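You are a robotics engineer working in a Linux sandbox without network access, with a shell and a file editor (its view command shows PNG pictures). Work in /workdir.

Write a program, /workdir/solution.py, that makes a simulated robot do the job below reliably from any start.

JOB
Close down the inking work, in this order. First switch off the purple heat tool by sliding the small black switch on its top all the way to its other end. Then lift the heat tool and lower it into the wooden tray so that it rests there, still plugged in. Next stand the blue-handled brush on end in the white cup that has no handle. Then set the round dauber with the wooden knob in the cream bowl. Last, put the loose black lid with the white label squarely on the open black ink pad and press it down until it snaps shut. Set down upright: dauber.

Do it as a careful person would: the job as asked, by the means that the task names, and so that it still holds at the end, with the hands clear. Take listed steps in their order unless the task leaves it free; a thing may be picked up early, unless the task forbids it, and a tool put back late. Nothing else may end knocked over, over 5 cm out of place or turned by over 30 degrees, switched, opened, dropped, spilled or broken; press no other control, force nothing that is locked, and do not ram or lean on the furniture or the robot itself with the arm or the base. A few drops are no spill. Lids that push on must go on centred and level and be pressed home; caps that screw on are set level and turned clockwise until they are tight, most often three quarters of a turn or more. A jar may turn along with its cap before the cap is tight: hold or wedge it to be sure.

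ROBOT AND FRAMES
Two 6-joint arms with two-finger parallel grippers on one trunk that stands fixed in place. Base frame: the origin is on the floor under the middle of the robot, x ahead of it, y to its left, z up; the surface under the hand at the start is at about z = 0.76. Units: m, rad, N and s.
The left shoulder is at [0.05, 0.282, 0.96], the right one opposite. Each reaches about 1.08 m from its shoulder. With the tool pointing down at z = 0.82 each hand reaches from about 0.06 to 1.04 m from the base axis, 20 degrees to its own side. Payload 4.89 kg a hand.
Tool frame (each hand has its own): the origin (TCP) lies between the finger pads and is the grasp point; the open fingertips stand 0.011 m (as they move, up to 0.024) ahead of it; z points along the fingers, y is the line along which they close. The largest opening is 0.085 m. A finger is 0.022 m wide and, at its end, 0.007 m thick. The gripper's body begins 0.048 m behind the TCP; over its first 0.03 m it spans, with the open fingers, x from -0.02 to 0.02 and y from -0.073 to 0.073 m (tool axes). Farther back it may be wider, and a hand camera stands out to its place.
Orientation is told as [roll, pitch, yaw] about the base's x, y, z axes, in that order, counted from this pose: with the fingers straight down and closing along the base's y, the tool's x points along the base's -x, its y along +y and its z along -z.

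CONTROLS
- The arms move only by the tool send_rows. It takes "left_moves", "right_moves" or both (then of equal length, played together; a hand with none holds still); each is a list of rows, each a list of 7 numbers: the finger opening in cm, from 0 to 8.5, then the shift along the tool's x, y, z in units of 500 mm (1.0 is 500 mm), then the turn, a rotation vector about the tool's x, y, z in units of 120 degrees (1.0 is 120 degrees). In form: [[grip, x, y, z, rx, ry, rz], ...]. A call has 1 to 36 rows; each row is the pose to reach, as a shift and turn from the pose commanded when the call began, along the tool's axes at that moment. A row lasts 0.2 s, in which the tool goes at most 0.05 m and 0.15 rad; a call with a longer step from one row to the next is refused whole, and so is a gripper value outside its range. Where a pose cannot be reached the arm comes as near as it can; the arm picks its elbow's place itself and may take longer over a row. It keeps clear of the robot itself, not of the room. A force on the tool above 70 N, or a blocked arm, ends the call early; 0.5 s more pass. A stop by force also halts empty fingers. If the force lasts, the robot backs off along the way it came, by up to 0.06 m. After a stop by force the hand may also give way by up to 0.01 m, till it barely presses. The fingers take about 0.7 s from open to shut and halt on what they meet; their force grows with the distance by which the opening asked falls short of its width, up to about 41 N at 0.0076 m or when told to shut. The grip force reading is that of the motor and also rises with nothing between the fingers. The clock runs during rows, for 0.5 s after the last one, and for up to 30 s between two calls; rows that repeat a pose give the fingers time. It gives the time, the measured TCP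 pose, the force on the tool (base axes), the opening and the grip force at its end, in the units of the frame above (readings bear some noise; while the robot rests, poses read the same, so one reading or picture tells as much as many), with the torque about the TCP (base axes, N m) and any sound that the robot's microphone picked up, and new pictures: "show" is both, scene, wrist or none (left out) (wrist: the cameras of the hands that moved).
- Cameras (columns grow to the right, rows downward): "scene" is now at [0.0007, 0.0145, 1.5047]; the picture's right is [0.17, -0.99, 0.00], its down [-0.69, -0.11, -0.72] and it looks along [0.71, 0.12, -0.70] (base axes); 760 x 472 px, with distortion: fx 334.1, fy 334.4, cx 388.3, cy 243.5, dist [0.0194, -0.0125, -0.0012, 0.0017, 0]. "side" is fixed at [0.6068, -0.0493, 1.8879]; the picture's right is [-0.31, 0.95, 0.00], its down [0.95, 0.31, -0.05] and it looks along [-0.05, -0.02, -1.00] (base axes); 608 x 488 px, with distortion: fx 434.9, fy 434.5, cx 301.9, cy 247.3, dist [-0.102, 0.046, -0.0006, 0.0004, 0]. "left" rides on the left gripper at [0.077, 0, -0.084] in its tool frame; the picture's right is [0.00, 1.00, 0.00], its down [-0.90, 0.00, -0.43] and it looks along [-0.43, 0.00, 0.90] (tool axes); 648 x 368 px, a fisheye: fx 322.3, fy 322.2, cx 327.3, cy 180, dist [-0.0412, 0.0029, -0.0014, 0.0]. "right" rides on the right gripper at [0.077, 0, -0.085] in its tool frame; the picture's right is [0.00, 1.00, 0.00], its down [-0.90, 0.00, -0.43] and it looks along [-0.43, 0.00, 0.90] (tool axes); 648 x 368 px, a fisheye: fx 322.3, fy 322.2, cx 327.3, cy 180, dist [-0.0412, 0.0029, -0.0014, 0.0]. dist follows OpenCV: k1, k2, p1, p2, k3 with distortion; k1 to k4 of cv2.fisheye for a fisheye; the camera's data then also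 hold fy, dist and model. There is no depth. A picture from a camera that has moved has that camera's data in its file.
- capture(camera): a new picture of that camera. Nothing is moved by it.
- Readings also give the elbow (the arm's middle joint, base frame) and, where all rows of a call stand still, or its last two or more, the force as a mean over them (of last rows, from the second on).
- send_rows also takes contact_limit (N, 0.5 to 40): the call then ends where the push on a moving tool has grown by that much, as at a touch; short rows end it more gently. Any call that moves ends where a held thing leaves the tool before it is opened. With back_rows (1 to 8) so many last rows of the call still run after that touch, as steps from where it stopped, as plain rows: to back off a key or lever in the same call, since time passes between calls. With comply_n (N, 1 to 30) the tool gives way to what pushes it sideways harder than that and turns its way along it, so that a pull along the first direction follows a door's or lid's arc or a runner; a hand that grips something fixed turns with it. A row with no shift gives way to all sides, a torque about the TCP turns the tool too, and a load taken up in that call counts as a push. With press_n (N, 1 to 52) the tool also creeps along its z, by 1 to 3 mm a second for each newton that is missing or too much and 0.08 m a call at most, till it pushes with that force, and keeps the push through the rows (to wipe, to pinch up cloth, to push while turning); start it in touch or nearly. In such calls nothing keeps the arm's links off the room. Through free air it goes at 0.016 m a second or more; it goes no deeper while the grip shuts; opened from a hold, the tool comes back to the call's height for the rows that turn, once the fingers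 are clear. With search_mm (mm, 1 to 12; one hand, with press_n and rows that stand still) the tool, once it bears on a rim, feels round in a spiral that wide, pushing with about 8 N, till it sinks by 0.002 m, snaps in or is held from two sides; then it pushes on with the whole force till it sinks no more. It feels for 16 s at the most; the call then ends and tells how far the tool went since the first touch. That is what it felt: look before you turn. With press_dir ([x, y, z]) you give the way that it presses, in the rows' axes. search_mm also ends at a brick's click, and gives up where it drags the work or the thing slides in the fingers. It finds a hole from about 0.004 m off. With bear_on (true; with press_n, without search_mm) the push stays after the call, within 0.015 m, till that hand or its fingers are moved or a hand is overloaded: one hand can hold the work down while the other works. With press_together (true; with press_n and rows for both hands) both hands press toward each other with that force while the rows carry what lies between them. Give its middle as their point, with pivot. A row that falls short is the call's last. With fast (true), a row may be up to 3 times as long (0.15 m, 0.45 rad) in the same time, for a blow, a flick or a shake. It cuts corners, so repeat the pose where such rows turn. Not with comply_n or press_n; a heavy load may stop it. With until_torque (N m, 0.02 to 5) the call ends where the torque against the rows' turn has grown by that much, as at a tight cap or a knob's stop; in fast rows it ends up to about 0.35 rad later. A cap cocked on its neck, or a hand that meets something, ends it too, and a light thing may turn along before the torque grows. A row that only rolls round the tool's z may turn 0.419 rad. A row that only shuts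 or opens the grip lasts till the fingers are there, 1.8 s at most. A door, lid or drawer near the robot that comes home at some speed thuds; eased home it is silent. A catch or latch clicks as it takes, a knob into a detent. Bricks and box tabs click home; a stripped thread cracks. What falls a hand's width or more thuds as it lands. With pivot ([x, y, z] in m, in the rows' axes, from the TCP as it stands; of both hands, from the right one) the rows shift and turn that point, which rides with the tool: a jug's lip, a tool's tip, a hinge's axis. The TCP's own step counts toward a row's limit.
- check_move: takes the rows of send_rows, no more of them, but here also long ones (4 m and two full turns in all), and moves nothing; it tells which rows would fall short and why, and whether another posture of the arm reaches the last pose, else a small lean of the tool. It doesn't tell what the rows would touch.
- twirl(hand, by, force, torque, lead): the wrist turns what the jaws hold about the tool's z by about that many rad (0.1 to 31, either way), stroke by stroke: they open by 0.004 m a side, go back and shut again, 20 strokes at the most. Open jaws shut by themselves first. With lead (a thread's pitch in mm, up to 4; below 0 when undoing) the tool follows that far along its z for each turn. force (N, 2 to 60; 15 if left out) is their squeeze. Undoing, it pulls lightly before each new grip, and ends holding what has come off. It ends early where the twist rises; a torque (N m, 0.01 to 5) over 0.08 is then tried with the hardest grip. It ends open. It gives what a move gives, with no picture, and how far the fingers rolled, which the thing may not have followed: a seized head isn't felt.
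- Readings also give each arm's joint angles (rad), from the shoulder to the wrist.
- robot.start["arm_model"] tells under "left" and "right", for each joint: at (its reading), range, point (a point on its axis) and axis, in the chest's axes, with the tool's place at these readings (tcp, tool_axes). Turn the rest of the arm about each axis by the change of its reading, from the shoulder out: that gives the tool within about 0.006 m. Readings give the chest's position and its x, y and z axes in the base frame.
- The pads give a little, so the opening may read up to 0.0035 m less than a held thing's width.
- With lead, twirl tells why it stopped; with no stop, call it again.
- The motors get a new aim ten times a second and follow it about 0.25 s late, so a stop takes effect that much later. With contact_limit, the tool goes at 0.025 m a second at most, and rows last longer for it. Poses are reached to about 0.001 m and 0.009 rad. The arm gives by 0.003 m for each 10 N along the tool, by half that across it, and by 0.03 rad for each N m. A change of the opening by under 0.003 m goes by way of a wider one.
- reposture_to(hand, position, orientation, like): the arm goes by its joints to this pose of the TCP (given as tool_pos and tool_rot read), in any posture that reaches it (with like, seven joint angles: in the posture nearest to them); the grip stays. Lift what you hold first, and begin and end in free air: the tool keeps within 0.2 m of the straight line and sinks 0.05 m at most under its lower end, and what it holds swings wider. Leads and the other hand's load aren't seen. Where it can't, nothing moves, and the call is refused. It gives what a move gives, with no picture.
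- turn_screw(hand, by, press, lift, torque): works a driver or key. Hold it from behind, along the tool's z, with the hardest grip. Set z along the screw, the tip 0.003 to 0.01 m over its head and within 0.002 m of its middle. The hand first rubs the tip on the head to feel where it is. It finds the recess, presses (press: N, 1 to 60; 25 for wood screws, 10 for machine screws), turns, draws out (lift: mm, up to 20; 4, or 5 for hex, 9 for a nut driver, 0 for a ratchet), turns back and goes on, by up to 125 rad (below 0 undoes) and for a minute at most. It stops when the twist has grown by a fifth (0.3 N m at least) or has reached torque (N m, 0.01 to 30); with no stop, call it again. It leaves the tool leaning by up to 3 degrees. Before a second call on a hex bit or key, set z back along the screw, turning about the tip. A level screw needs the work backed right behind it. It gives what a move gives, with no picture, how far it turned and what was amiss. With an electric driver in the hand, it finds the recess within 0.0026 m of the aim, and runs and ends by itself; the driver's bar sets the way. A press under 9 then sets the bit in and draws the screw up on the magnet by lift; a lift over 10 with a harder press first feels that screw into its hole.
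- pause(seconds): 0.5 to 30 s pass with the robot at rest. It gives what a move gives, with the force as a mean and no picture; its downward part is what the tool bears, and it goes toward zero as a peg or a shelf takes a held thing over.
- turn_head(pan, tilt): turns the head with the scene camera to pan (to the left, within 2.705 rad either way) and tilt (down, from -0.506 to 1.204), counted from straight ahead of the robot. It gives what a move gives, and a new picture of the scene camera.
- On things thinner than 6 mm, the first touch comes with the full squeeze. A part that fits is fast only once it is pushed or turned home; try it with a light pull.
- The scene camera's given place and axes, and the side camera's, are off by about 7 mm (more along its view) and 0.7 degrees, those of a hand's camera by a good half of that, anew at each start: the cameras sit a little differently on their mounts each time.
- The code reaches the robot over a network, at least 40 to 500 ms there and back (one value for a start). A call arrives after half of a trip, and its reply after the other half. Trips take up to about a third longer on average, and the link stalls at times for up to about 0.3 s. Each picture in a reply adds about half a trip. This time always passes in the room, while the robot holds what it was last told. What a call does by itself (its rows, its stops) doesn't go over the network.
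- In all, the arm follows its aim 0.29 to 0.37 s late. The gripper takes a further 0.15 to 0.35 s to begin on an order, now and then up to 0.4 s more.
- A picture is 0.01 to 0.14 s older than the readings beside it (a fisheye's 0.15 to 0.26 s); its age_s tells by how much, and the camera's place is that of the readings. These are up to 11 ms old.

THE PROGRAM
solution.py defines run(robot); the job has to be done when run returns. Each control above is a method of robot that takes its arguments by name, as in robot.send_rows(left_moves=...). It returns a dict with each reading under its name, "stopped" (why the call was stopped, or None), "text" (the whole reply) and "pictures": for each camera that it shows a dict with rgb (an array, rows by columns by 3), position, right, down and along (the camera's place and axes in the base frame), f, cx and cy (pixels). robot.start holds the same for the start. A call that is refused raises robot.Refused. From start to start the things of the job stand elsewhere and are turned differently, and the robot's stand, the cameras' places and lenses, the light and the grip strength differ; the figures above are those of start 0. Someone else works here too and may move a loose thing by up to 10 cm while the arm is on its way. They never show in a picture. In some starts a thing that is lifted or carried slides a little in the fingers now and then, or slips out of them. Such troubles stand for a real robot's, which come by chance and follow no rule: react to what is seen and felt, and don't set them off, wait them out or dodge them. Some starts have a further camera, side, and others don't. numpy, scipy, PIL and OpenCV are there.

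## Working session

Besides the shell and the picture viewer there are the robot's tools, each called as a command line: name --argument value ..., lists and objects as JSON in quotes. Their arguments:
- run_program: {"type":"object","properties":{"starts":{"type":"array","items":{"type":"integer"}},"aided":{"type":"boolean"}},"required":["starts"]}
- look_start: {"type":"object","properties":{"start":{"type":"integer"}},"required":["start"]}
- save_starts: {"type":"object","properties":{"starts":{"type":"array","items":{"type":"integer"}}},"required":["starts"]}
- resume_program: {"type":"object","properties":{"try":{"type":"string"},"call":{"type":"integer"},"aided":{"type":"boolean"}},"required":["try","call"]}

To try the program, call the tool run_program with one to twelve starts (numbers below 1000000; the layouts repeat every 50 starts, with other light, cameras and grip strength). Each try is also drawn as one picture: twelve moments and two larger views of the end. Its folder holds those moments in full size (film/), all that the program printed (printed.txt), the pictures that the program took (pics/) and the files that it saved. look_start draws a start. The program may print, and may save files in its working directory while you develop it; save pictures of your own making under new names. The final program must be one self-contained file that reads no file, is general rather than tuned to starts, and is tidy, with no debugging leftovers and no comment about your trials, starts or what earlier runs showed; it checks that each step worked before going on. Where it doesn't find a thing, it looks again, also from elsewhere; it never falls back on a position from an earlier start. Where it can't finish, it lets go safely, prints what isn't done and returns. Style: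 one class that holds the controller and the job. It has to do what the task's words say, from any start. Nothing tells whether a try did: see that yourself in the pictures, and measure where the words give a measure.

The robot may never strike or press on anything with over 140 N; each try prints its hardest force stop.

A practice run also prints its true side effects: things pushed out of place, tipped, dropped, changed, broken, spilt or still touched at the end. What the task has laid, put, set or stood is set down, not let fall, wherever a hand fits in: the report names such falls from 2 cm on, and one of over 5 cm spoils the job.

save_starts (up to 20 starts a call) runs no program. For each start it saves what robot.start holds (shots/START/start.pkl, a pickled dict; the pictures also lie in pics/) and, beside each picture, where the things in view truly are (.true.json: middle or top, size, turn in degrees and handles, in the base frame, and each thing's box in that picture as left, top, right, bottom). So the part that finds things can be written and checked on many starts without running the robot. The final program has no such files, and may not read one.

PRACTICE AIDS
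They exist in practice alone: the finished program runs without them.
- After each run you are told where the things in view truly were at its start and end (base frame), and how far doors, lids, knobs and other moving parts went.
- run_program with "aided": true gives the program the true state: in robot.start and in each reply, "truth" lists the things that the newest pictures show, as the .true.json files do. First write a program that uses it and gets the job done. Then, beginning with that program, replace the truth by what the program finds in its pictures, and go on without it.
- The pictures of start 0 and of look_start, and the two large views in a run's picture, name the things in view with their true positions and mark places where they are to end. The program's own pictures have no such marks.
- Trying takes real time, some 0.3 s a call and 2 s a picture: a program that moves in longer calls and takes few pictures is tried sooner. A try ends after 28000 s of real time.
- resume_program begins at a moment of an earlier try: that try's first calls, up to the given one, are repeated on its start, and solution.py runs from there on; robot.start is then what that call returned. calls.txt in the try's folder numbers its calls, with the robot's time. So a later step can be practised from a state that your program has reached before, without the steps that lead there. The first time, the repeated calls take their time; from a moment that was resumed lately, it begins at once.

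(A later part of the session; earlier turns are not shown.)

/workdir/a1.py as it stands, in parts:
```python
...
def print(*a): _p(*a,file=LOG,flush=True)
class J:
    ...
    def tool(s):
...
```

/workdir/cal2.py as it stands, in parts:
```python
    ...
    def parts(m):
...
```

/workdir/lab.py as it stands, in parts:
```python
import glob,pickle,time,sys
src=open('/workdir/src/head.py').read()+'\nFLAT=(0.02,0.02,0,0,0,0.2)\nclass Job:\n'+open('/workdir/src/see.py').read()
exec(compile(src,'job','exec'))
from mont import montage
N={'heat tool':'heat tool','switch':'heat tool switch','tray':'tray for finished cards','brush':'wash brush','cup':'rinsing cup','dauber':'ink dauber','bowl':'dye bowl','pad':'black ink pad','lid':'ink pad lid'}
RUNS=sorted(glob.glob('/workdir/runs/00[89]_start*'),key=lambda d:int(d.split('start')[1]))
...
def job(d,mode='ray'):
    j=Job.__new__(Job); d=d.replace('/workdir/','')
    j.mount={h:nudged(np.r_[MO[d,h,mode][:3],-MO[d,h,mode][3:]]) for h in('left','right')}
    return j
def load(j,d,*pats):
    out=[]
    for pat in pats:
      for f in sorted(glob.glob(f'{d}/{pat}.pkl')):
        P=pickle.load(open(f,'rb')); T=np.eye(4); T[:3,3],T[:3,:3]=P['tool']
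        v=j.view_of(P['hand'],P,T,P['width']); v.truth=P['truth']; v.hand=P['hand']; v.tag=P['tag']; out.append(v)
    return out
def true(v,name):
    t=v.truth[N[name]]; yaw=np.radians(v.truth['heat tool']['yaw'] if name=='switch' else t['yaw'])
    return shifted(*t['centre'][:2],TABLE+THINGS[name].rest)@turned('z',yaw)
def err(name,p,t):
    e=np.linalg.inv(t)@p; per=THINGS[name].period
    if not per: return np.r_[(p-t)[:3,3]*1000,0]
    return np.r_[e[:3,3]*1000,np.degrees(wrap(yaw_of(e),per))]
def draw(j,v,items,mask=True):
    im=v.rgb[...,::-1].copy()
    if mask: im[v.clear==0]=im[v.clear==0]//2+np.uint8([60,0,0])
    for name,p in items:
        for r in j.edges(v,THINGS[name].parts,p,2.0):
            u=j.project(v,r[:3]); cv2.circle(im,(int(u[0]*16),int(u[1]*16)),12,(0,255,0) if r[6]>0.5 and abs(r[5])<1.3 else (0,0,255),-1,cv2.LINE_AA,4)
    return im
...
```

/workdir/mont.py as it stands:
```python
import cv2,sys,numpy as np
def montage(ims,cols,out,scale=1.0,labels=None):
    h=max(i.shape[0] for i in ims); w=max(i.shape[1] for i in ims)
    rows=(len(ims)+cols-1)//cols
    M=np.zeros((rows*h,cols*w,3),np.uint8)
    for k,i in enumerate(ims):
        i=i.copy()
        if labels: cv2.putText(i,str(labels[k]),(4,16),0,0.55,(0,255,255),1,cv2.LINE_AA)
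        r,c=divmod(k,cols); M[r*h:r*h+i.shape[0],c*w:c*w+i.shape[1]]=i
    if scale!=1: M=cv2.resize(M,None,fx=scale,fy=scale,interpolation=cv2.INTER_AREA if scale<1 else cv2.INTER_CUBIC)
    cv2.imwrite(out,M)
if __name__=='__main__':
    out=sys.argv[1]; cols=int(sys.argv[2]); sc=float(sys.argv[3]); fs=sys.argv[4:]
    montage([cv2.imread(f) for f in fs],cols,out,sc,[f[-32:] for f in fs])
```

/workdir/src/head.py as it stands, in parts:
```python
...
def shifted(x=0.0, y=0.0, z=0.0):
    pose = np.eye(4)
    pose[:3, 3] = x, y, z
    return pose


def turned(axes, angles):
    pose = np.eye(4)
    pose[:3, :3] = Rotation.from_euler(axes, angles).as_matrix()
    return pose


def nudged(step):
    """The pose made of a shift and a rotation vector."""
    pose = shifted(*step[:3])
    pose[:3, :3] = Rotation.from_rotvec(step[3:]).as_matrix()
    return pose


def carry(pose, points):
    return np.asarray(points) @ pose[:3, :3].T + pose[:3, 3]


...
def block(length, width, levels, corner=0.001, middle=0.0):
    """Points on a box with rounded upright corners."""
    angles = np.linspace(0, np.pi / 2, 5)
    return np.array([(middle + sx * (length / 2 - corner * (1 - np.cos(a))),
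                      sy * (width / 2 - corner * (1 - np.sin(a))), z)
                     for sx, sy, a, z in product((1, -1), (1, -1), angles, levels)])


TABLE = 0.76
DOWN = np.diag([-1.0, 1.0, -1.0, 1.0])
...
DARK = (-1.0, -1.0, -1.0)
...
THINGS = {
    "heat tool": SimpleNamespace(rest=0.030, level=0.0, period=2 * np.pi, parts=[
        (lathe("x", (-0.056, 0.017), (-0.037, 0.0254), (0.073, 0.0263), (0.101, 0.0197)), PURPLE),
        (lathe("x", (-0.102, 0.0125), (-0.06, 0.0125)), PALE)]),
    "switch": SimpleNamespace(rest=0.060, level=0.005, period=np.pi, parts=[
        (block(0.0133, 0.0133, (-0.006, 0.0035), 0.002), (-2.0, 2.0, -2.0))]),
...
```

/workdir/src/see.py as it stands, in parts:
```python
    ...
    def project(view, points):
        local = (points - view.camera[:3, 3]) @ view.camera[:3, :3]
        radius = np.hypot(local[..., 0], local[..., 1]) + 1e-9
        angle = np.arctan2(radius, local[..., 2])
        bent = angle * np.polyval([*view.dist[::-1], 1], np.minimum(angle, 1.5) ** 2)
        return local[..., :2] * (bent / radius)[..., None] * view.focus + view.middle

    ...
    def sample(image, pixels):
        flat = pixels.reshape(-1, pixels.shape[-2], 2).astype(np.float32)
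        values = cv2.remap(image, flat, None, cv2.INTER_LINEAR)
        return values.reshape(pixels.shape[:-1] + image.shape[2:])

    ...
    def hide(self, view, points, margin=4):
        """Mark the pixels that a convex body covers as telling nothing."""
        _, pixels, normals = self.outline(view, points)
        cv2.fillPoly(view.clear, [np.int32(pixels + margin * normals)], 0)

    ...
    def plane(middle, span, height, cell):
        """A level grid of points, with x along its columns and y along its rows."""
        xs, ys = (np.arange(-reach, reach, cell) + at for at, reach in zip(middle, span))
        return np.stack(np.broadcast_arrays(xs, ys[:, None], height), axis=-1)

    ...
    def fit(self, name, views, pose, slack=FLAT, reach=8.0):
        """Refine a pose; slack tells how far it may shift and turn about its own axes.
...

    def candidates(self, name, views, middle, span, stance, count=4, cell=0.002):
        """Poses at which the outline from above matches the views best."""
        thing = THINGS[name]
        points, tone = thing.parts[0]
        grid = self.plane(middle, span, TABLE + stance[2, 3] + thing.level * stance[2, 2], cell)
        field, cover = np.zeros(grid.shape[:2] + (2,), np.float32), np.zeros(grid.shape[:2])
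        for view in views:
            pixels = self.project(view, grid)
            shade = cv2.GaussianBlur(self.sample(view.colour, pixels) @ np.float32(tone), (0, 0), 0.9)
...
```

```bash
cd /workdir && cat > tdet.py <<'EOF'
from lab import *
np.set_printoptions(precision=2)
for n in sys.argv[1:] or ['heat tool','tray','brush','cup','bowl','dauber','lid']:
    print(n); tt=0
    for d in RUNS:
        j=job(d,'cal1'); V=load(j,d,'0[0-7]_*'); T=true(V[-1],n); t=time.time(); out=[]
        for p,s in j.candidates(n,V,(0.67,0.08),(0.36,0.58),shifted(z=THINGS[n].rest)):
            q,sup=j.fit(n,V,p); e=err(n,q,T); out.append((np.linalg.norm(e[:2])<8 and abs(e[3])<8,sup,s,e,q))
        tt+=time.time()-t
        good=[o for o in out if o[0]]; bad=[o for o in out if not o[0]]
        g=max(good,key=lambda o:o[1]) if good else None; b=max(bad,key=lambda o:o[1]) if bad else None
        print('  ',d[-7:],'MISS' if g is None else f'{g[1]:.2f} ({max(o[2] for o in good):.2f}) {g[3].round(1)}', '| bad',None if b is None else f'{b[1]:.2f} ({max(o[2] for o in bad):.2f}) {b[3].round(0)}')
    print('  time',round(tt/12,1))
EOF
python3 tdet.py
```

```text
heat tool
   _start1 0.83 (0.24) [ 0.4  1.5  0.  -0.3] | bad 0.53 (0.23) [ 48.   1.   0. 179.]
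   _start2 0.78 (0.25) [0.1 1.6 0.  0.7] | bad 0.48 (0.25) [  48.    2.    0. -179.]
   _start3 0.74 (0.26) [-0.6  0.8  0.   0.3] | bad 0.52 (0.26) [  47.    1.    0. -179.]
   _start4 0.78 (0.33) [-0.  -0.2  0.   0.4] | bad 0.53 (0.34) [ 46.  -0.   0. 180.]
   _start5 0.87 (0.25) [-0.1 -1.3  0.   0.1] | bad 0.55 (0.25) [ 48.  -1.   0. 180.]
   _start6 0.88 (0.19) [-0.6 -0.2  0.   0.2] | bad 0.58 (0.20) [  46.   -0.    0. -180.]
   _start7 0.71 (0.20) [0.5 1.2 0.  0.1] | bad 0.57 (0.21) [ 47.   1.   0. 179.]
   _start8 0.83 (0.23) [-0.9  0.5  0.  -0.2] | bad 0.57 (0.23) [  47.    1.    0. -179.]
   _start9 0.60 (0.20) [-0.8  0.9  0.   1.1] | bad 0.55 (0.19) [ 46.   1.   0. 179.]
   start10 0.87 (0.16) [-1.   1.6  0.  -0.8] | bad 0.55 (0.17) [ 47.   0.   0. 179.]
   start11 0.87 (0.24) [0.6 0.5 0.  0.1] | bad 0.51 (0.25) [  48.    1.    0. -180.]
   start12 0.81 (0.23) [ 0.   0.6  0.  -1. ] | bad 0.51 (0.23) [ 45.  -1.   0. 178.]
  time 7.2
tray
   _start1 0.83 (0.48) [ 1.1 -0.7  0.   0.5] | bad 0.36 (0.25) [-29. -32.   0. -90.]
   _start2 0.87 (0.43) [-0.7  0.3  0.   0.1] | bad 0.49 (0.25) [-29.   0.   0.  -0.]
   _start3 0.84 (0.45) [-0.1 -0.2  0.  -0.2] | bad 0.49 (0.25) [-23.  -0.   0.  -1.]
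   _start4 0.78 (0.46) [0.3 0.3 0.  0.1] | bad 0.51 (0.26) [-17.   1.   0.   1.]
   _start5 0.90 (0.41) [0.9 1.  0.  0.2] | bad 0.54 (0.21) [21.  1.  0.  0.]
   _start6 0.84 (0.44) [ 0.8  0.9  0.  -0.2] | bad 0.48 (0.25) [-19.   1.   0.  -0.]
   _start7 0.79 (0.48) [-0.2 -2.1  0.   0.4] | bad 0.44 (0.26) [-22.  -2.   0.   0.]
   _start8 0.84 (0.46) [ 1.4 -0.5  0.   0.2] | bad 0.45 (0.23) [31. -0.  0.  0.]
   _start9 0.85 (0.47) [ 0.4 -0.2  0.  -0.3] | bad None
   start10 0.92 (0.44) [-0.4  0.3  0.  -0.5] | bad 0.55 (0.26) [-19.   1.   0.  -0.]
   start11 0.85 (0.30) [ 0.2 -1.2  0.   0.1] | bad 0.56 (0.20) [-30.  28.   0.  90.]
   start12 0.86 (0.44) [ 1.1 -1.5  0.   0.2] | bad 0.52 (0.24) [-21.  -2.   0.   0.]
  time 2.8
brush
   _start1 0.94 (0.60) [-0.4  0.7  0.   0.1] | bad 0.45 (0.58) [ 18.   1.   0. 180.]
   _start2 0.94 (0.58) [-0.   0.3  0.  -0.1] | bad 0.45 (0.58) [ 20.   0.   0. 180.]
   _start3 0.89 (0.56) [ 1.7 -0.8  0.   0.3] | bad 0.68 (0.57) [ 9. -1.  0.  0.]
   _start4 0.85 (0.58) [ 0.4 -0.2  0.   0.1] | bad 0.53 (0.55) [-25.  -0.   0.   0.]
   _start5 0.93 (0.50) [0.8 0.8 0.  0.8] | bad 0.67 (0.50) [26.  1.  0.  1.]
   _start6 0.95 (0.59) [ 0.1 -0.   0.  -0.2] | bad 0.47 (0.57) [  20.   -0.    0. -180.]
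   _start7 0.88 (0.57) [ 1.7  0.1  0.  -0.6] | bad 0.61 (0.55) [26. -0.  0. -0.]
   _start8 0.95 (0.58) [0.9 1.3 0.  0.2] | bad 0.63 (0.53) [26.  2.  0.  0.]
   _start9 0.86 (0.50) [-0.7  0.1  0.   0.4] | bad 0.38 (0.49) [  19.    0.    0. -179.]
   start10 0.92 (0.55) [ 0.  -0.1  0.   0.4] | bad 0.57 (0.51) [25. -0.  0.  1.]
   start11 0.93 (0.58) [0.2 1.2 0.  0.3] | bad 0.61 (0.56) [14.  1.  0.  1.]
   start12 0.85 (0.59) [-0.5 -0.6  0.   0.3] | bad 0.62 (0.57) [24. -1.  0. -0.]
  time 7.0
cup
   _start1 0.88 (0.49) [-0.1  0.4  0.   0. ] | bad 0.62 (0.20) [ 246. -619.    0.    0.]
   _start2 0.89 (0.46) [0.2 0.  0.  0. ] | bad 0.32 (0.20) [-70. -99.   0.   0.]
   _start3 0.65 (0.26) [0.  0.5 0.  0. ] | bad 0.63 (0.21) [  69. -583.    0.    0.]
   _start4 0.96 (0.55) [ 0.4 -0.5  0.   0. ] | bad 0.57 (0.23) [ 378. -450.    0.    0.]
   _start5 0.90 (0.47) [ 0.  -0.4  0.   0. ] | bad 0.64 (0.27) [ 250. -701.    0.    0.]
   _start6 0.87 (0.48) [ 0.1 -0.1  0.   0. ] | bad 0.36 (0.19) [-239. -354.    0.    0.]
   _start7 0.82 (0.46) [-0.   0.7  0.   0. ] | bad 0.56 (0.21) [ 213. -501.    0.    0.]
   _start8 0.81 (0.47) [ 1.7 -1.   0.   0. ] | bad 0.26 (0.20) [-315.  168.    0.    0.]
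   _start9 0.90 (0.56) [0.7 0.5 0.  0. ] | bad 0.32 (0.22) [ 315. -480.    0.    0.]
   start10 0.96 (0.52) [0.5 0.3 0.  0. ] | bad 0.30 (0.20) [ 368. -392.    0.    0.]
   start11 0.92 (0.52) [ 0.8 -0.5  0.   0. ] | bad 0.32 (0.24) [-204. -130.    0.    0.]
   start12 0.88 (0.43) [ 1.  -0.3  0.   0. ] | bad 0.33 (0.21) [ 186. -461.    0.    0.]
  time 0.6
bowl
   _start1 0.98 (0.59) [ 0. -0.  0.  0.] | bad 0.43 (0.18) [ 409. -689.    0.    0.]
   _start2 0.80 (0.50) [ 0.4 -1.1  0.   0. ] | bad 0.36 (0.19) [ 219. -997.    0.    0.]
   _start3 0.82 (0.55) [ 0.9 -1.5  0.   0. ] | bad 0.27 (0.19) [ 260. -699.    0.    0.]
   _start4 0.92 (0.62) [-0.5 -0.8  0.   0. ] | bad 0.49 (0.17) [ 308. -920.    0.    0.]
   _start5 0.97 (0.57) [-0.2 -0.9  0.   0. ] | bad 0.42 (0.20) [ 527. -416.    0.    0.]
   _start6 0.98 (0.59) [-0.1 -0.4  0.   0. ] | bad 0.33 (0.21) [516. 138.   0.   0.]
   _start7 0.92 (0.63) [0.2 0.1 0.  0. ] | bad 0.44 (0.17) [ 381. -848.    0.    0.]
   _start8 0.95 (0.63) [ 1.6 -0.8  0.   0. ] | bad 0.36 (0.18) [391. 268.   0.   0.]
   _start9 0.95 (0.64) [ 0.6 -0.7  0.   0. ] | bad 0.32 (0.16) [ 316. -684.    0.    0.]
   start10 0.93 (0.63) [ 0.9 -0.8  0.   0. ] | bad 0.45 (0.20) [ 363. -722.    0.    0.]
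   start11 0.95 (0.56) [ 0.5 -1.1  0.   0. ] | bad 0.46 (0.23) [520. 179.   0.   0.]
   start12 0.93 (0.57) [ 0.2 -1.2  0.   0. ] | bad 0.43 (0.21) [407. 237.   0.   0.]
  time 0.5
dauber
   _start1 0.88 (0.38) [-0.5  0.2  0.   0. ] | bad 0.27 (0.24) [-432. -122.    0.    0.]
   _start2 0.91 (0.42) [-0.5 -0.8  0.   0. ] | bad 0.31 (0.23) [-431. -314.    0.    0.]
   _start3 0.80 (0.37) [-0.5 -0.8  0.   0. ] | bad 0.30 (0.23) [-536. -112.    0.    0.]
   _start4 0.88 (0.42) [-1.1 -0.5  0.   0. ] | bad 0.30 (0.28) [  45. -339.    0.    0.]
   _start5 0.90 (0.40) [ 0.2 -0.7  0.   0. ] | bad 0.22 (0.26) [ 152. -271.    0.    0.]
   _start6 0.91 (0.41) [-0.5 -0.5  0.   0. ] | bad 0.17 (0.26) [-398. -670.    0.    0.]
   _start7 0.86 (0.40) [-0.7 -0.4  0.   0. ] | bad 0.33 (0.24) [134. 226.   0.   0.]
   _start8 0.88 (0.46) [-0.3 -0.7  0.   0. ] | bad 0.34 (0.24) [135. 258.   0.   0.]
   _start9 0.89 (0.42) [-0.5 -0.6  0.   0. ] | bad 0.30 (0.23) [134. 255.   0.   0.]
   start10 0.93 (0.45) [ 0.6 -0.5  0.   0. ] | bad 0.29 (0.22) [-538.  -64.    0.    0.]
   start11 0.86 (0.37) [-0.3 -1.2  0.   0. ] | bad 0.23 (0.23) [-484. -269.    0.    0.]
   start12 0.88 (0.40) [-0.2 -0.4  0.   0. ] | bad 0.30 (0.22) [125. 212.   0.   0.]
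  time 0.9
lid
   _start1 0.90 (0.62) [-0.5 -0.7  0.  -0.2] | bad 0.48 (0.38) [  9. 289.   0.  10.]
   _start2 0.93 (0.66) [-0.3 -0.6  0.   0.2] | bad 0.43 (0.40) [ 11. 284.   0.  21.]
   _start3 0.76 (0.54) [-0.5  0.   0.  -0. ] | bad 0.25 (0.28) [-576.  -10.    0.  -79.]
   _start4 0.88 (0.58) [ 0.2 -0.7  0.   1. ] | bad 0.46 (0.34) [459.  88.   0.  21.]
   _start5 0.92 (0.65) [ 0.8 -0.6  0.   0.4] | bad 0.50 (0.53) [  9. 288.   0.   8.]
   _start6 0.90 (0.62) [ 1.  -0.5  0.   0. ] | bad 0.48 (0.40) [ 10. 289.   0.   9.]
   _start7 0.65 (0.39) [-0.7  0.1  0.   0.3] | bad 0.32 (0.31) [-598.  168.    0.   89.]
   _start8 0.62 (0.43) [ 1.3  1.3  0.  -0.2] | bad 0.39 (0.32) [-593.  167.    0.   88.]
   _start9 0.77 (0.55) [-0.3  0.7  0.  -0.1] | bad 0.33 (0.36) [-580.   -6.    0.  -85.]
   start10 0.80 (0.58) [ 0.1 -0.6  0.  -0.2] | bad 0.20 (0.37) [207. -38.   0.  -2.]
   start11 0.87 (0.61) [0.5 1.2 0.  0.2] | bad 0.38 (0.38) [ 12. 289.   0.  21.]
   start12 0.80 (0.54) [1.3 0.6 0.  0.2] | bad 0.40 (0.34) [ 11. 280.   0.   9.]
  time 4.7
```

```bash
cd /workdir && cat > tnear.py <<'EOF'
from lab import *
np.set_printoptions(precision=2)
rng=np.random.default_rng(0)
print('pad')
for tag in('pad_a','pad_b','pad_e','pad_d'):
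    R=[]
    for d in RUNS:
        j=job(d,'cal1'); V=load(j,d,'*_'+tag); T=true(V[0],'pad'); out=[]
        if tag in('pad_e','pad_d'): j.hide(V[0],carry(V[0].tool@shifted(z=0.021)@DOWN,THINGS['lid'].parts[1][0]),8)
        for p,s in j.candidates('pad',V,T[:2,3]+rng.uniform(-.05,.05,2),(0.13,0.13),shifted(z=0.002),cell=0.001):
            q,sup=j.fit('pad',V,p,reach=4); e=err('pad',q,T); out.append((np.linalg.norm(e[:2])<2.5 and abs(e[3])<3,sup,s,e))
        good=[o for o in out if o[0]]; bad=[o for o in out if not o[0]]
        g=max(good,key=lambda o:o[1]) if good else (0,0,0,np.full(4,np.nan)); R.append([g[1],g[2],max([o[1] for o in bad]+[0]),max([o[2] for o in bad]+[0]),*g[3]])
    R=np.array(R); print(tag,'sup',R[:,0],'\n  bad',R[:,2],'\n  score',R[:,1],'\n  bad',R[:,3],'\n  err',np.nanmean(R[:,4:],0),np.nanstd(R[:,4:],0))
def stats(name,tag,slack,noise,reach=8,z=False):
    R=[]
    for d in RUNS:
        j=job(d,'cal1'); V=load(j,d,'*[0-9]_'+tag)
        if not V: continue
        T=true(V[0],name)
        if z: t=V[0].truth[N[name]]; T[2,3]=t['centre'][2]+z
        q,sup=j.fit(name,V,T@nudged(rng.uniform(-1,1,6)*noise),slack,reach); e=np.linalg.inv(T)@q
        R.append([sup,*(e[:3,3]*1000),*np.degrees(Rotation.from_matrix(e[:3,:3]).as_rotvec())])
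    R=np.array(R); print(name,tag,'sup',R[:,0].min().round(2),R[:,0].mean().round(2),'mean',R[:,1:].mean(0).round(1),'sd',R[:,1:].std(0).round(1),'max',abs(R[:,1:]).max(0).round(1))
F=np.array([.002,.002,0,0,0,.02])
for n,tags in(('heat tool',('tool','tool_near','tool_grip')),('switch',('tool','tool_near','tool_off')),('brush',('brush','brush_above','brush_at')),('cup',('brush_done','brush_over','brush_in')),('dauber',('dauber','dauber_near','dauber_grip')),('bowl',('dauber_over','dauber_low','dauber_done')),('lid',('lid','lid_near','lid_grip')),('tray',('tool_over','tool_low','tool_done'))):
    for t in tags: stats(n,t,FLAT,F,10)
H=(0.005,0.001,0.005,0.01,0.1,0.01); G=np.array([.002,0,.003,0,.03,0])
for t in('lid_grip','lid_lift','pad_e','lid_over'): stats('lid',t,H,G,14,-0.0065)
for t in('tool_lift','tool_over'): stats('heat tool',t,H,G,14,0.002)
for t in('brush_lift',): stats('brush',t,H,G,14,1e-6)
for t in('dauber_lift','dauber_over'): stats('dauber',t,(.005,.005,.005,.1,.1,0),G,14,-0.035)
EOF
python3 tnear.py
```

```text
pad
pad_a sup [0. 0. 0. 0. 0. 0. 0. 0. 0. 0. 0. 0.] 
  bad [0.78 0.72 0.65 0.65 0.63 0.76 0.65 0.63 0.6  0.72 0.63 0.72] 
  score [0. 0. 0. 0. 0. 0. 0. 0. 0. 0. 0. 0.] 
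  bad [0.33 0.31 0.36 0.36 0.39 0.34 0.31 0.32 0.34 0.33 0.29 0.34] 
  err [nan nan nan nan] [nan nan nan nan]
pad_b sup [0. 0. 0. 0. 0. 0. 0. 0. 0. 0. 0. 0.] 
  bad [0.76 0.72 0.73 0.79 0.76 0.77 0.77 0.73 0.79 0.8  0.8  0.75] 
  score [0. 0. 0. 0. 0. 0. 0. 0. 0. 0. 0. 0.] 
  bad [0.47 0.33 0.44 0.43 0.49 0.47 0.47 0.32 0.49 0.48 0.48 0.48] 
  err [nan nan nan nan] [nan nan nan nan]
pad_e sup [0.   0.   0.   0.   0.   0.98 0.   0.   0.   0.   0.   1.  ] 
  bad [0.74 0.71 0.83 0.78 0.67 0.75 0.64 0.75 0.74 0.71 0.75 0.77] 
  score [0.   0.   0.   0.   0.   0.29 0.   0.   0.   0.   0.   0.27] 
  bad [0.29 0.29 0.28 0.3  0.34 0.29 0.31 0.31 0.33 0.34 0.29 0.34] 
  err [-0.06 -0.28  0.    0.15] [0.37 0.36 0.   0.36]
pad_d sup [0. 0. 0. 0. 0. 0. 0. 0. 0. 0. 0. 0.] 
  bad [0.63 0.54 0.59 0.62 0.77 0.62 0.64 0.59 0.68 0.62 0.7  0.85] 
  score [0. 0. 0. 0. 0. 0. 0. 0. 0. 0. 0. 0.] 
  bad [0.34 0.36 0.35 0.35 0.4  0.35 0.33 0.38 0.38 0.37 0.34 0.36] 
  err [nan nan nan nan] [nan nan nan nan]
heat tool tool sup 0.68 0.83 mean [-0.5  0.5  0.   0.   0.   0.1] sd [0.9 1.  0.  0.  0.  0.3] max [2.3 2.  0.  0.  0.  0.7]
heat tool tool_near sup 0.59 0.76 mean [-0.3  0.4  0.   0.   0.   0.1] sd [0.9 1.  0.  0.  0.  0.3] max [2.2 2.  0.  0.  0.  0.6]
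heat tool tool_grip sup 0.46 0.59 mean [0.5 0.7 0.  0.  0.  0.1] sd [0.9 0.9 0.  0.  0.  0.4] max [1.9 2.8 0.  0.  0.  0.9]
switch tool sup 1.0 1.0 mean [0.7 0.3 0.  0.  0.  0.6] sd [0.8 0.7 0.  0.  0.  1. ] max [2.1 1.5 0.  0.  0.  2.8]
switch tool_near sup 0.98 1.0 mean [0.8 0.3 0.  0.  0.  0.5] sd [0.9 0.7 0.  0.  0.  0.8] max [2.5 1.5 0.  0.  0.  2.7]
switch tool_off sup 1.0 1.0 mean [0.6 0.4 0.  0.  0.  0.2] sd [0.8 0.6 0.  0.  0.  0.7] max [1.8 1.4 0.  0.  0.  2. ]
brush brush sup 0.91 0.99 mean [0.1 0.  0.  0.  0.  0.1] sd [0.5 0.5 0.  0.  0.  0.3] max [0.9 0.7 0.  0.  0.  0.6]
brush brush_above sup 0.89 0.98 mean [0.1 0.  0.  0.  0.  0.2] sd [0.6 0.4 0.  0.  0.  0.3] max [1.  0.9 0.  0.  0.  0.6]
brush brush_at sup 0.73 0.9 mean [-0.5  0.1  0.   0.   0.   0.1] sd [1.1 0.5 0.  0.  0.  0.3] max [2.  1.5 0.  0.  0.  0.6]
cup brush_done sup 0.85 0.92 mean [ 0.   0.1  0.   0.   0.  -0. ] sd [0.3 0.4 0.  0.  0.  0.8] max [0.6 0.8 0.  0.  0.  1.2]
cup brush_over sup 0.77 0.84 mean [0.1 0.1 0.  0.  0.  0.1] sd [0.3 0.4 0.  0.  0.  1. ] max [0.7 1.1 0.  0.  0.  2.2]
cup brush_in sup 0.38 0.67 mean [0.3 0.5 0.  0.  0.  1.8] sd [0.6 1.3 0.  0.  0.  1.2] max [1.5 4.5 0.  0.  0.  4.6]
dauber dauber sup 0.75 0.81 mean [ 0.5 -0.3  0.   0.   0.  -0.3] sd [0.3 0.6 0.  0.  0.  1. ] max [0.9 1.1 0.  0.  0.  2.5]
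dauber dauber_near sup 0.78 0.86 mean [0.3 0.  0.  0.  0.  0.2] sd [0.2 0.5 0.  0.  0.  1.6] max [0.8 1.  0.  0.  0.  2.6]
dauber dauber_grip sup 0.43 0.65 mean [ 0.  -0.2  0.   0.   0.  -0.1] sd [0.5 1.4 0.  0.  0.  1.3] max [1.  2.9 0.  0.  0.  2.7]
bowl dauber_over sup 0.62 0.9 mean [ 0.1 -0.1  0.   0.   0.   0.4] sd [0.3 0.3 0.  0.  0.  1.1] max [0.5 0.7 0.  0.  0.  2.3]
bowl dauber_low sup 0.55 0.79 mean [-0.  -0.   0.   0.   0.  -0.2] sd [0.4 0.3 0.  0.  0.  3.7] max [0.8 0.6 0.  0.  0.  6.2]
bowl dauber_done sup 0.8 0.97 mean [-0.1  0.   0.   0.   0.  -0.1] sd [0.3 0.3 0.  0.  0.  2.8] max [0.7 0.7 0.  0.  0.  4.7]
lid lid sup 0.85 0.93 mean [ 0.2 -0.   0.   0.   0.   0. ] sd [0.2 0.3 0.  0.  0.  0.1] max [0.5 0.4 0.  0.  0.  0.2]
lid lid_near sup 0.6 0.87 mean [ 0.1  0.   0.   0.   0.  -0. ] sd [0.2 0.3 0.  0.  0.  0.1] max [0.5 0.6 0.  0.  0.  0.3]
lid lid_grip sup 0.51 0.72 mean [0.2 0.1 0.  0.  0.  0. ] sd [0.3 0.5 0.  0.  0.  0.2] max [0.6 1.1 0.  0.  0.  0.4]
tray tool_over sup 0.51 0.68 mean [ 0.1 -0.5  0.   0.   0.  -0.1] sd [1.  0.8 0.  0.  0.  0.5] max [2.8 1.8 0.  0.  0.  1.5]
tray tool_low sup 0.52 0.77 mean [ 0.  -0.6  0.   0.   0.  -0.1] sd [1.5 0.9 0.  0.  0.  0.8] max [4.5 1.8 0.  0.  0.  2.4]
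tray tool_done sup 0.85 0.9 mean [ 0.1 -0.3  0.   0.   0.  -0.1] sd [0.8 0.9 0.  0.  0.  0.3] max [1.6 1.9 0.  0.  0.  0.7]
lid lid_grip sup 0.8 0.87 mean [ 0.8  0.1 -1.2  0.   0.1 -0. ] sd [0.4 0.4 0.7 0.  0.1 0.1] max [1.4 0.8 2.5 0.1 0.4 0.2]
lid lid_lift sup 0.8 0.87 mean [ 0.8  0.2 -1.1  0.   0.1 -0. ] sd [0.5 0.3 0.7 0.  0.1 0.1] max [1.8 0.7 2.9 0.1 0.3 0.1]
lid pad_e sup 0.75 0.85 mean [ 0.7  0.1 -1.1  0.1 -0.  -0.1] sd [0.4 0.3 0.7 0.1 0.2 0.1] max [1.2 0.5 2.6 0.2 0.4 0.3]
lid lid_over sup 0.83 0.86 mean [ 1.1  0.  -1.2  0.  -0.3  0.1] sd [0.5 0.3 0.6 0.1 0.3 0.2] max [1.9 0.7 2.  0.1 0.7 0.3]
heat tool tool_lift sup 0.26 0.53 mean [ 0.6  0.4 -0.8  0.   0.2 -0.1] sd [0.9 0.7 2.  0.  2.5 0.2] max [1.8 1.9 5.7 0.  4.2 0.4]
heat tool tool_over sup 0.4 0.56 mean [ 1.   0.2  0.6 -0.   1.1 -0. ] sd [0.4 0.6 1.5 0.  2.  0.2] max [1.9 1.  3.8 0.  3.7 0.4]
brush brush_lift sup 0.67 0.93 mean [-0.7  0.1 -2.3 -0.   2.8 -0.1] sd [1.3 0.4 1.8 0.  2.  0.2] max [4.3 0.8 5.8 0.  5.6 0.5]
dauber dauber_lift sup 0.53 0.78 mean [-0.   2.7 -2.3  1.2 -0.2 -0. ] sd [0.4 0.7 2.7 1.9 0.3 0. ] max [0.7 3.9 4.8 5.3 1.  0. ]
dauber dauber_over sup 0.5 0.75 mean [ 0.2  2.7 -3.9 -0.1 -0.5  0. ] sd [0.7 3.1 3.2 1.5 1.4 0. ] max [1.8 7.9 8.6 3.6 4.9 0. ]/workdir/tnear.py:14: RuntimeWarning: Mean of empty slice
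  R=np.array(R); print(tag,'sup',R[:,0],'\n  bad',R[:,2],'\n  score',R[:,1],'\n  bad',R[:,3],'\n  err',np.nanmean(R[:,4:],0),np.nanstd(R[:,4:],0))
numpy/lib/_nanfunctions_impl.py:2015: RuntimeWarning: Degrees of freedom <= 0 for slice.
  var = nanvar(a, axis=axis, dtype=dtype, out=out, ddof=ddof,
```

```bash
cd /workdir && python3 - <<'EOF'
s=open('src/see.py').read()
a=s.index('    def candidates(')
s=s[:a]+'''    def candidates(self, name, views, middle, span, stance, cell):
        """Poses at which edges follow the outline seen from above and few lie inside it."""
        thing = THINGS[name]
        points, tone = thing.parts[0]
        grid = self.plane(middle, span, TABLE + stance[2, 3] + thing.level * stance[2, 2], cell)
        field, cover = np.zeros(grid.shape[:2] + (3,), np.float32), np.zeros(grid.shape[:2])
        for view in views:
            pixels = self.project(view, grid)
            shade = cv2.GaussianBlur(self.sample(view.colour, pixels) @ np.float32(tone), (0, 0), 0.8)
            clear = cv2.erode(self.sample(view.clear, pixels), np.ones((5, 5)))
            down, across = np.gradient(shade)
            steep = np.hypot(across, down)
            field += np.dstack([across, down, steep]) * (clear / (steep + 0.1))[..., None]
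            cover += clear
        field /= (cover + 0.3)[..., None]
        ring = cv2.convexHull(np.float32(carry(stance, points)[:, :2]))[:, 0]
        centre = (ring.min(axis=0) + ring.max(axis=0)) / 2
        size = int(np.linalg.norm(ring - centre, axis=1).max() / cell) + 4
        field = cv2.copyMakeBorder(field, size, size, size, size, cv2.BORDER_CONSTANT)
        period = thing.period if stance[2, 2] > 0.9 else 2 * np.pi
        yaws, scores = np.arange(0, min(period, np.pi) or 0.01, 0.08), []
        for yaw in yaws:
            stamp = np.zeros((2 * size + 1, 2 * size + 1), np.uint8)
            corners = (ring - centre) @ turned("z", yaw)[:2, :2].T / cell + size
            cv2.fillConvexPoly(stamp, np.int32(corners * 16), 1, shift=4)
            down, across = np.gradient(cv2.GaussianBlur(np.float32(stamp), (0, 0), 0.7))
            inside, length = np.float32(cv2.erode(stamp, np.ones((7, 7)))), np.hypot(across, down).sum()
            stamp = np.dstack([across / length, down / length, -thing.calm * inside / (inside.sum() + 1)])
            scores.append(cv2.matchTemplate(field, stamp, cv2.TM_CCORR))
        best, turn = np.max(scores, axis=0), np.argmax(scores, axis=0)
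        for _ in range(3):
            _, score, _, (column, row) = cv2.minMaxLoc(best)
            for flip in (0, np.pi) if period > np.pi else (0,):
                spin = turned("z", yaws[turn[row, column]] + flip)
                yield shifted(*grid[row, column, :2], TABLE) @ spin @ shifted(*-centre) @ stance, score
            cv2.circle(best, (column, row), round(0.02 / cell), -1, -1)
'''
open('src/see.py','w').write(s)
s=open('src/head.py').read()
s=s.replace(', parts=[',', calm=0.0, parts=[').replace('level=0.017, period=np.pi, calm=0.0','level=0.0165, period=np.pi, calm=0.7')
open('src/head.py','w').write(s)
s=open('tnear.py').read()
s=s[:s.index('def stats')].replace("('pad_a','pad_b','pad_e','pad_d')","('pad_a','pad_b','pad_e','pad_d','dauber_lift','dauber')")
open('tpad.py','w').write(s)
EOF
python3 tpad.py 2>&1 | grep -v Warn
```

```text
  R=np.array(R); print(tag,'sup',R[:,0],'\n  bad',R[:,2],'\n  score',R[:,1],'\n  bad',R[:,3],'\n  err',np.nanmean(R[:,4:],0),np.nanstd(R[:,4:],0))
  var = nanvar(a, axis=axis, dtype=dtype, out=out, ddof=ddof,
pad
pad_a sup [0. 0. 0. 0. 0. 0. 0. 0. 0. 0. 0. 0.] 
  bad [0.68 0.9  0.59 0.66 0.64 0.95 0.53 0.6  0.67 0.78 0.51 0.65] 
  score [0. 0. 0. 0. 0. 0. 0. 0. 0. 0. 0. 0.] 
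  bad [0.24 0.15 0.25 0.26 0.26 0.14 0.22 0.2  0.25 0.16 0.19 0.26] 
  err [nan nan nan nan] [nan nan nan nan]
pad_b sup [0. 0. 0. 0. 0. 0. 0. 0. 0. 0. 0. 0.] 
  bad [0.81 0.89 0.82 0.8  1.   0.86 0.81 0.86 0.83 0.86 0.9  0.9 ] 
  score [0. 0. 0. 0. 0. 0. 0. 0. 0. 0. 0. 0.] 
  bad [0.26 0.27 0.27 0.26 0.19 0.26 0.26 0.27 0.25 0.26 0.25 0.19] 
  err [nan nan nan nan] [nan nan nan nan]
pad_e sup [0. 0. 0. 0. 0. 0. 0. 0. 0. 0. 0. 0.] 
  bad [0.92 0.9  0.75 1.   0.86 0.71 0.92 0.82 0.7  0.73 0.92 0.87] 
  score [0. 0. 0. 0. 0. 0. 0. 0. 0. 0. 0. 0.] 
  bad [0.16 0.21 0.17 0.16 0.2  0.13 0.16 0.16 0.16 0.15 0.15 0.16] 
  err [nan nan nan nan] [nan nan nan nan]
pad_d sup [0. 0. 0. 0. 0. 0. 0. 0. 0. 0. 0. 0.] 
  bad [0.69 0.69 0.67 0.59 0.7  0.67 0.69 0.72 0.72 0.59 0.65 0.62] 
  score [0. 0. 0. 0. 0. 0. 0. 0. 0. 0. 0. 0.] 
  bad [0.19 0.2  0.2  0.18 0.21 0.21 0.19 0.21 0.21 0.21 0.21 0.18] 
  err [nan nan nan nan] [nan nan nan nan]
dauber_lift sup [0. 0. 0. 0. 0. 0. 0. 0. 0. 0. 0. 0.] 
  bad [0.85 0.61 0.91 0.58 0.86 0.91 0.85 0.57 0.54 0.62 0.44 0.57] 
  score [0. 0. 0. 0. 0. 0. 0. 0. 0. 0. 0. 0.] 
  bad [0.25 0.23 0.23 0.26 0.22 0.26 0.24 0.21 0.12 0.22 0.2  0.22] 
  err [nan nan nan nan] [nan nan nan nan]
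dauber sup [0. 0. 0. 0. 0. 0. 0. 0. 0. 0. 0. 0.] 
  bad [0.95 0.6  0.54 0.56 0.95 0.64 0.58 0.9  0.57 0.62 0.91 0.45] 
  score [0. 0. 0. 0. 0. 0. 0. 0. 0. 0. 0. 0.] 
  bad [0.22 0.19 0.22 0.2  0.2  0.23 0.2  0.22 0.19 0.2  0.24 0.18] 
  err [nan nan nan nan] [nan nan nan nan]
```

```bash
cd /workdir && python3 - <<'EOF'
from lab import *
ims=[]
for d in RUNS[:3]:
  for tag in('pad_a','pad_b','pad_e'):
    j=job(d,'cal1'); V=load(j,d,'*_'+tag); T=true(V[0],'pad')
    C=list(j.candidates('pad',V,T[:2,3],(0.13,0.13),shifted(z=0.002),cell=0.001))
    print([(err('pad',p,T).round(0),round(s,2)) for p,s in C], j.fit('pad',V,T,reach=3)[1])
    ims.append(draw(j,V[0],[('pad',p) for p,s in C],False))
montage(ims,3,'v/a.png',0.9)
EOF
```

```text
[(array([-75.,  98.,   0.,  83.]), 0.26), (array([-130.,    9.,    0.,   83.]), 0.18), (array([-91., -16.,   0.,  83.]), 0.15)] 0.9666666666666666
[(array([-79., 102.,   0.,  83.]), 0.27), (array([-84.,  66.,   0.,  83.]), 0.19), (array([ 96., -17.,   0.,  74.]), 0.17)] 0.9666666666666666
[(array([-21., 106.,   0.,  -1.]), 0.21), (array([ 11., 113.,   0.,  -1.]), 0.14), (array([-32., 126.,   0., -88.]), 0.13)] 0.9833333333333332
[(array([-74.,  96.,   0.,  83.]), 0.22), (array([-129.,   16.,    0.,   83.]), 0.16), (array([-26., -81.,   0.,  -1.]), 0.15)] 0.8999999999999999
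[(array([-78.,  99.,   0.,  83.]), 0.27), (array([-81.,  78.,   0.,  83.]), 0.18), (array([ 95., -19.,   0.,  74.]), 0.16)] 0.8166666666666667
[(array([  1., -64.,   0.,   4.]), 0.15), (array([-24., -65.,   0.,  -1.]), 0.13), (array([-14., 102.,   0.,  -1.]), 0.13)] 0.9999999999999999
[(array([-72.,  98.,   0.,  82.]), 0.26), (array([-129.,   11.,    0.,   82.]), 0.2), (array([-91., -13.,   0.,  82.]), 0.16)] 0.95
[(array([-76., 102.,   0.,  82.]), 0.27), (array([-79.,  82.,   0.,  82.]), 0.18), (array([ 104., -106.,    0.,  -52.]), 0.17)] 0.8333333333333333
[(array([-10.,  93.,   0.,  -2.]), 0.15), (array([  0., -64.,   0.,   3.]), 0.13), (array([25., 94.,  0.,  3.]), 0.12)] 0.9833333333333332
```

View /workdir/v/a.png

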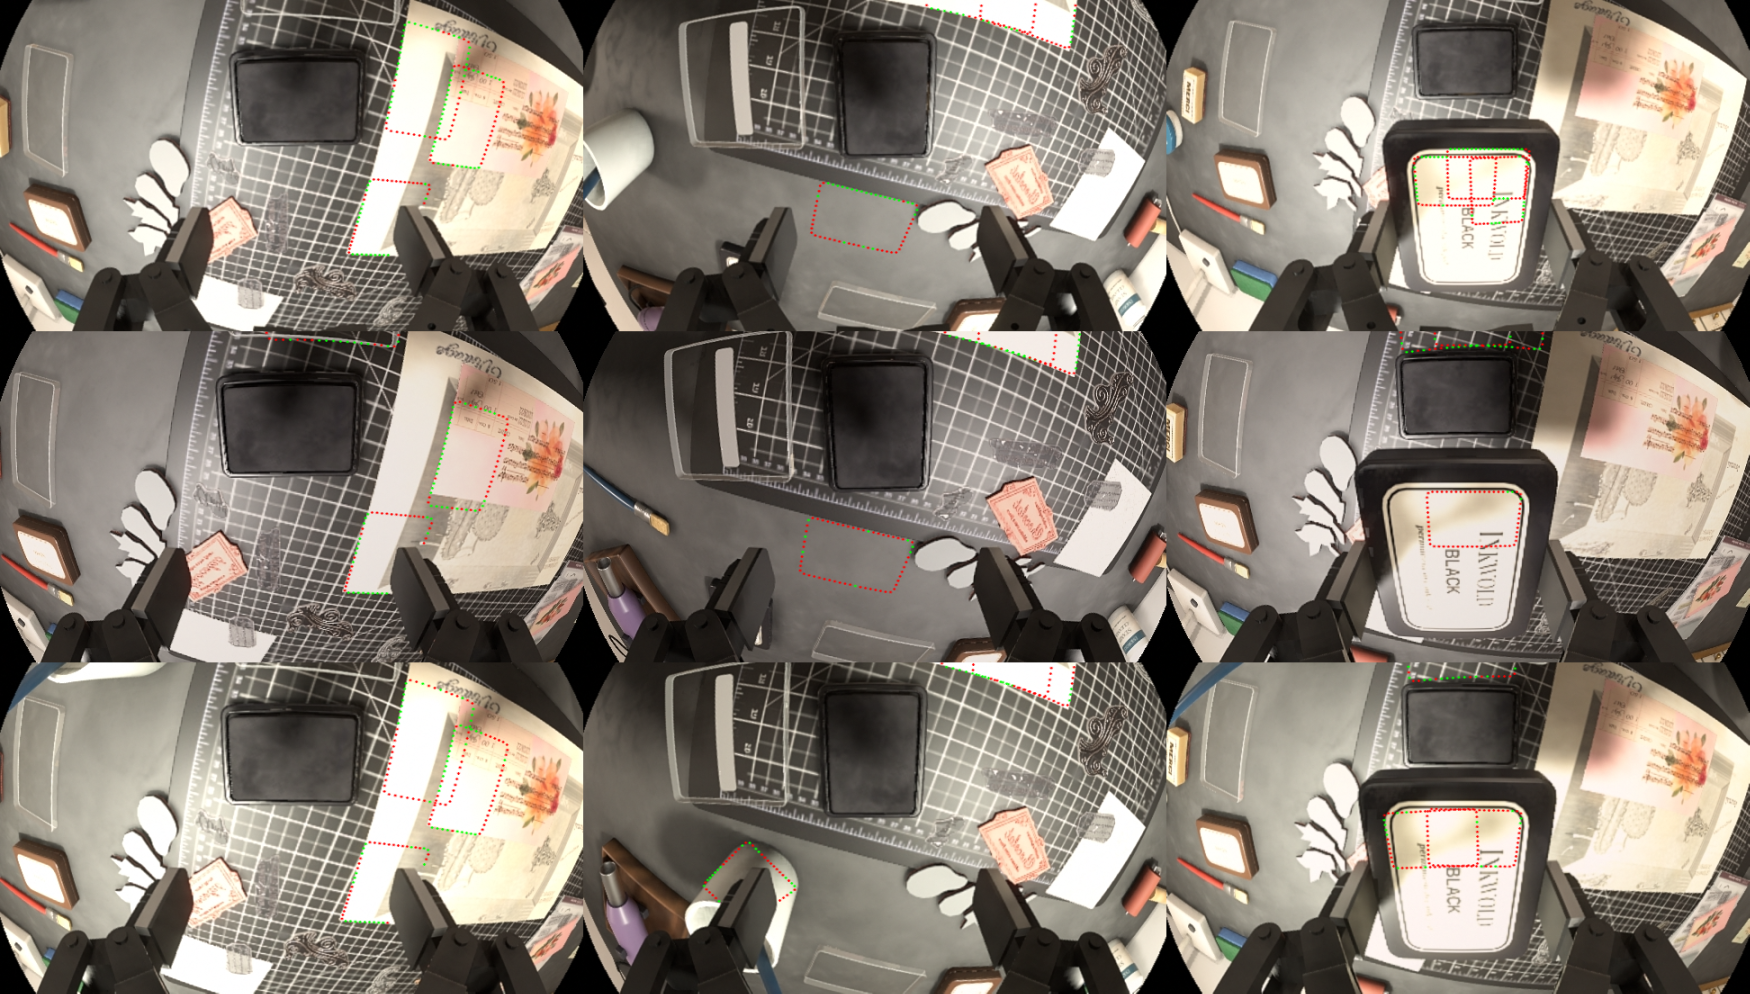

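```bash
cd /workdir && python3 - <<'EOF'
s=open('src/head.py').read()
a=s.index('    "pad":')
s=s[:a]+'''    "pad": SimpleNamespace(rest=0.002, level=0.012, period=np.pi, calm=0.5, parts=[
        (block(0.092, 0.069, (0.0, 0.012), 0.007), DARK)]),
    "felt": SimpleNamespace(rest=0.002, level=0.0165, period=np.pi, calm=0.0, parts=[
        (block(0.0765, 0.0537, (0.0165,), 0.004), (3.0, 3.0, 3.0))]),
}
'''
open('src/head.py','w').write(s)
s=open('src/see.py').read()
s=s.replace('''        grid = self.plane(middle, span, TABLE + stance[2, 3] + thing.level * stance[2, 2], cell)
''','''        ring = cv2.convexHull(np.float32(carry(stance, points)[:, :2]))[:, 0]
        centre = (ring.min(axis=0) + ring.max(axis=0)) / 2
        size = int(np.linalg.norm(ring - centre, axis=1).max() / cell) + 4
        height = TABLE + stance[2, 3] + thing.level * stance[2, 2]
        grid = self.plane(middle, np.add(span, size * cell), height, cell)
''')
s=s.replace('''        ring = cv2.convexHull(np.float32(carry(stance, points)[:, :2]))[:, 0]
        centre = (ring.min(axis=0) + ring.max(axis=0)) / 2
        size = int(np.linalg.norm(ring - centre, axis=1).max() / cell) + 4
        field = cv2.copyMakeBorder(field, size, size, size, size, cv2.BORDER_CONSTANT)
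''','')
s=s.replace('shifted(*grid[row, column, :2], TABLE)','shifted(*grid[row + size, column + size, :2], TABLE)')
s=s.replace('''            shade = cv2.GaussianBlur(self.sample(view.colour, pixels) @ np.float32(tone), (0, 0), 0.8)
''','''            shade = cv2.GaussianBlur(view.colour @ np.float32(tone), (0, 0), cell * 500)
            shade = cv2.GaussianBlur(self.sample(shade, pixels), (0, 0), 0.7)
''')
open('src/see.py','w').write(s)
s=open('lab.py').read()
s=s.replace("'pad':'black ink pad'","'pad':'black ink pad','felt':'black ink pad'")
open('lab.py','w').write(s)
EOF
cat > tpad.py <<'EOF'
from lab import *
np.set_printoptions(precision=2)
rng=np.random.default_rng(0)
for tag in('pad_a','pad_b','pad_e','pad_d','dauber_lift'):
    R=[]
    for d in RUNS:
        j=job(d,'cal1'); V=load(j,d,'*_'+tag); T=true(V[0],'pad'); out=[]
        if tag in('pad_e','pad_d'): j.hide(V[0],carry(V[0].tool@shifted(z=0.021)@DOWN,THINGS['lid'].parts[1][0]),8)
        for p,s in j.candidates('pad',V,T[:2,3]+rng.uniform(-.05,.05,2),(0.13,0.13),shifted(z=0.002),cell=float(sys.argv[1])):
            p2,s2=next(j.candidates('felt',V,p[:2,3],(0.008,0.008),shifted(z=0.002),0.0006))
            q,sup=j.fit('felt',V,p2,reach=3); e=err('pad',q,T); out.append((np.linalg.norm(e[:2])<2.5 and abs(e[3])<3,sup,s,e))
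        good=[o for o in out if o[0]]; bad=[o for o in out if not o[0]]
        g=max(good,key=lambda o:o[1]) if good else (0,0,0,np.full(4,np.nan)); R.append([g[1],g[2],max([o[1] for o in bad]+[0]),max([o[2] for o in bad]+[0]),*g[3]])
    R=np.array(R); print(tag,'sup',R[:,0],'\n  bad',R[:,2],'\n  score',R[:,1],'\n  bad',R[:,3],'\n  err',np.nanmean(R[:,4:],0),np.nanstd(R[:,4:],0))
EOF
python3 tpad.py 0.003 2>/dev/null
```

```text
pad_a sup [0.97 0.   0.   0.92 0.   0.98 0.93 0.   0.   0.   0.   0.93] 
  bad [0.63 0.92 0.96 0.5  0.61 0.95 0.85 0.62 0.73 0.74 0.92 0.61] 
  score [0.3  0.   0.   0.31 0.   0.29 0.28 0.   0.   0.   0.   0.29] 
  bad [0.12 0.29 0.29 0.12 0.29 0.1  0.1  0.26 0.28 0.27 0.3  0.11] 
  err [-0.08 -0.79  0.    0.15] [0.23 0.57 0.   0.32]
pad_b sup [0.97 0.   0.   0.98 0.98 1.   0.97 0.   0.9  0.   0.98 0.9 ] 
  bad [0.86 0.75 0.69 0.65 0.9  0.54 0.89 0.74 0.9  0.95 0.84 0.66] 
  score [0.3  0.   0.   0.28 0.27 0.26 0.29 0.   0.28 0.   0.29 0.27] 
  bad [0.12 0.27 0.24 0.1  0.09 0.1  0.11 0.25 0.12 0.27 0.11 0.1 ] 
  err [-0.35 -0.17  0.    0.44] [0.33 0.42 0.   0.29]
pad_e sup [0.98 1.   0.98 1.   1.   0.98 0.98 1.   1.   1.   0.98 1.  ] 
  bad [0.42 0.67 0.84 0.91 0.74 0.69 0.77 0.61 0.45 0.47 0.81 0.92] 
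  score [0.3  0.13 0.13 0.13 0.13 0.13 0.3  0.14 0.13 0.14 0.14 0.14] 
  bad [0.17 0.13 0.11 0.1  0.11 0.11 0.11 0.15 0.16 0.19 0.1  0.11] 
  err [ 0.11 -0.29  0.    0.33] [0.28 0.55 0.   0.33]
pad_d sup [0.   0.62 0.   0.65 0.   0.   0.67 0.   0.   0.   0.   0.  ] 
  bad [0.66 0.7  0.6  0.76 0.62 0.56 0.9  0.57 0.55 0.79 0.73 0.69] 
  score [0.   0.29 0.   0.29 0.   0.   0.3  0.   0.   0.   0.   0.  ] 
  bad [0.31 0.12 0.29 0.15 0.3  0.29 0.1  0.27 0.29 0.29 0.29 0.28] 
  err [-0.04 -0.78  0.    0.38] [0.44 0.16 0.   0.13]
dauber_lift sup [0.8  0.87 0.   0.83 0.   0.92 0.84 0.   0.   0.   0.   0.82] 
  bad [0.48 0.63 0.53 0.56 0.53 0.88 0.37 0.62 0.61 0.74 0.6  0.52] 
  score [0.38 0.39 0.   0.38 0.   0.38 0.39 0.   0.   0.   0.   0.38] 
  bad [0.2  0.17 0.37 0.14 0.38 0.19 0.19 0.36 0.38 0.36 0.38 0.13] 
  err [-0.14 -0.53  0.    0.73] [0.3  0.52 0.   0.31]
```

```bash
cd /workdir && python3 - <<'EOF'
s=open('src/head.py').read()
s=s.replace('level=0.0165, period=np.pi, calm=0.0','level=0.0165, period=np.pi, calm=3.0')
open('src/head.py','w').write(s)
s=open('src/see.py').read()
s=s.replace('np.arange(0, min(period, np.pi) or 0.01, 0.08)','np.arange(0, min(period, np.pi) or 1e-9, 2 / size)')
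open('src/see.py','w').write(s)
EOF
python3 tpad.py 0.003 2>/dev/null
```

```text
Still running in the background as job /tmp/bash_jobs.1000/9e1befec4e8b (pid 2433).
```

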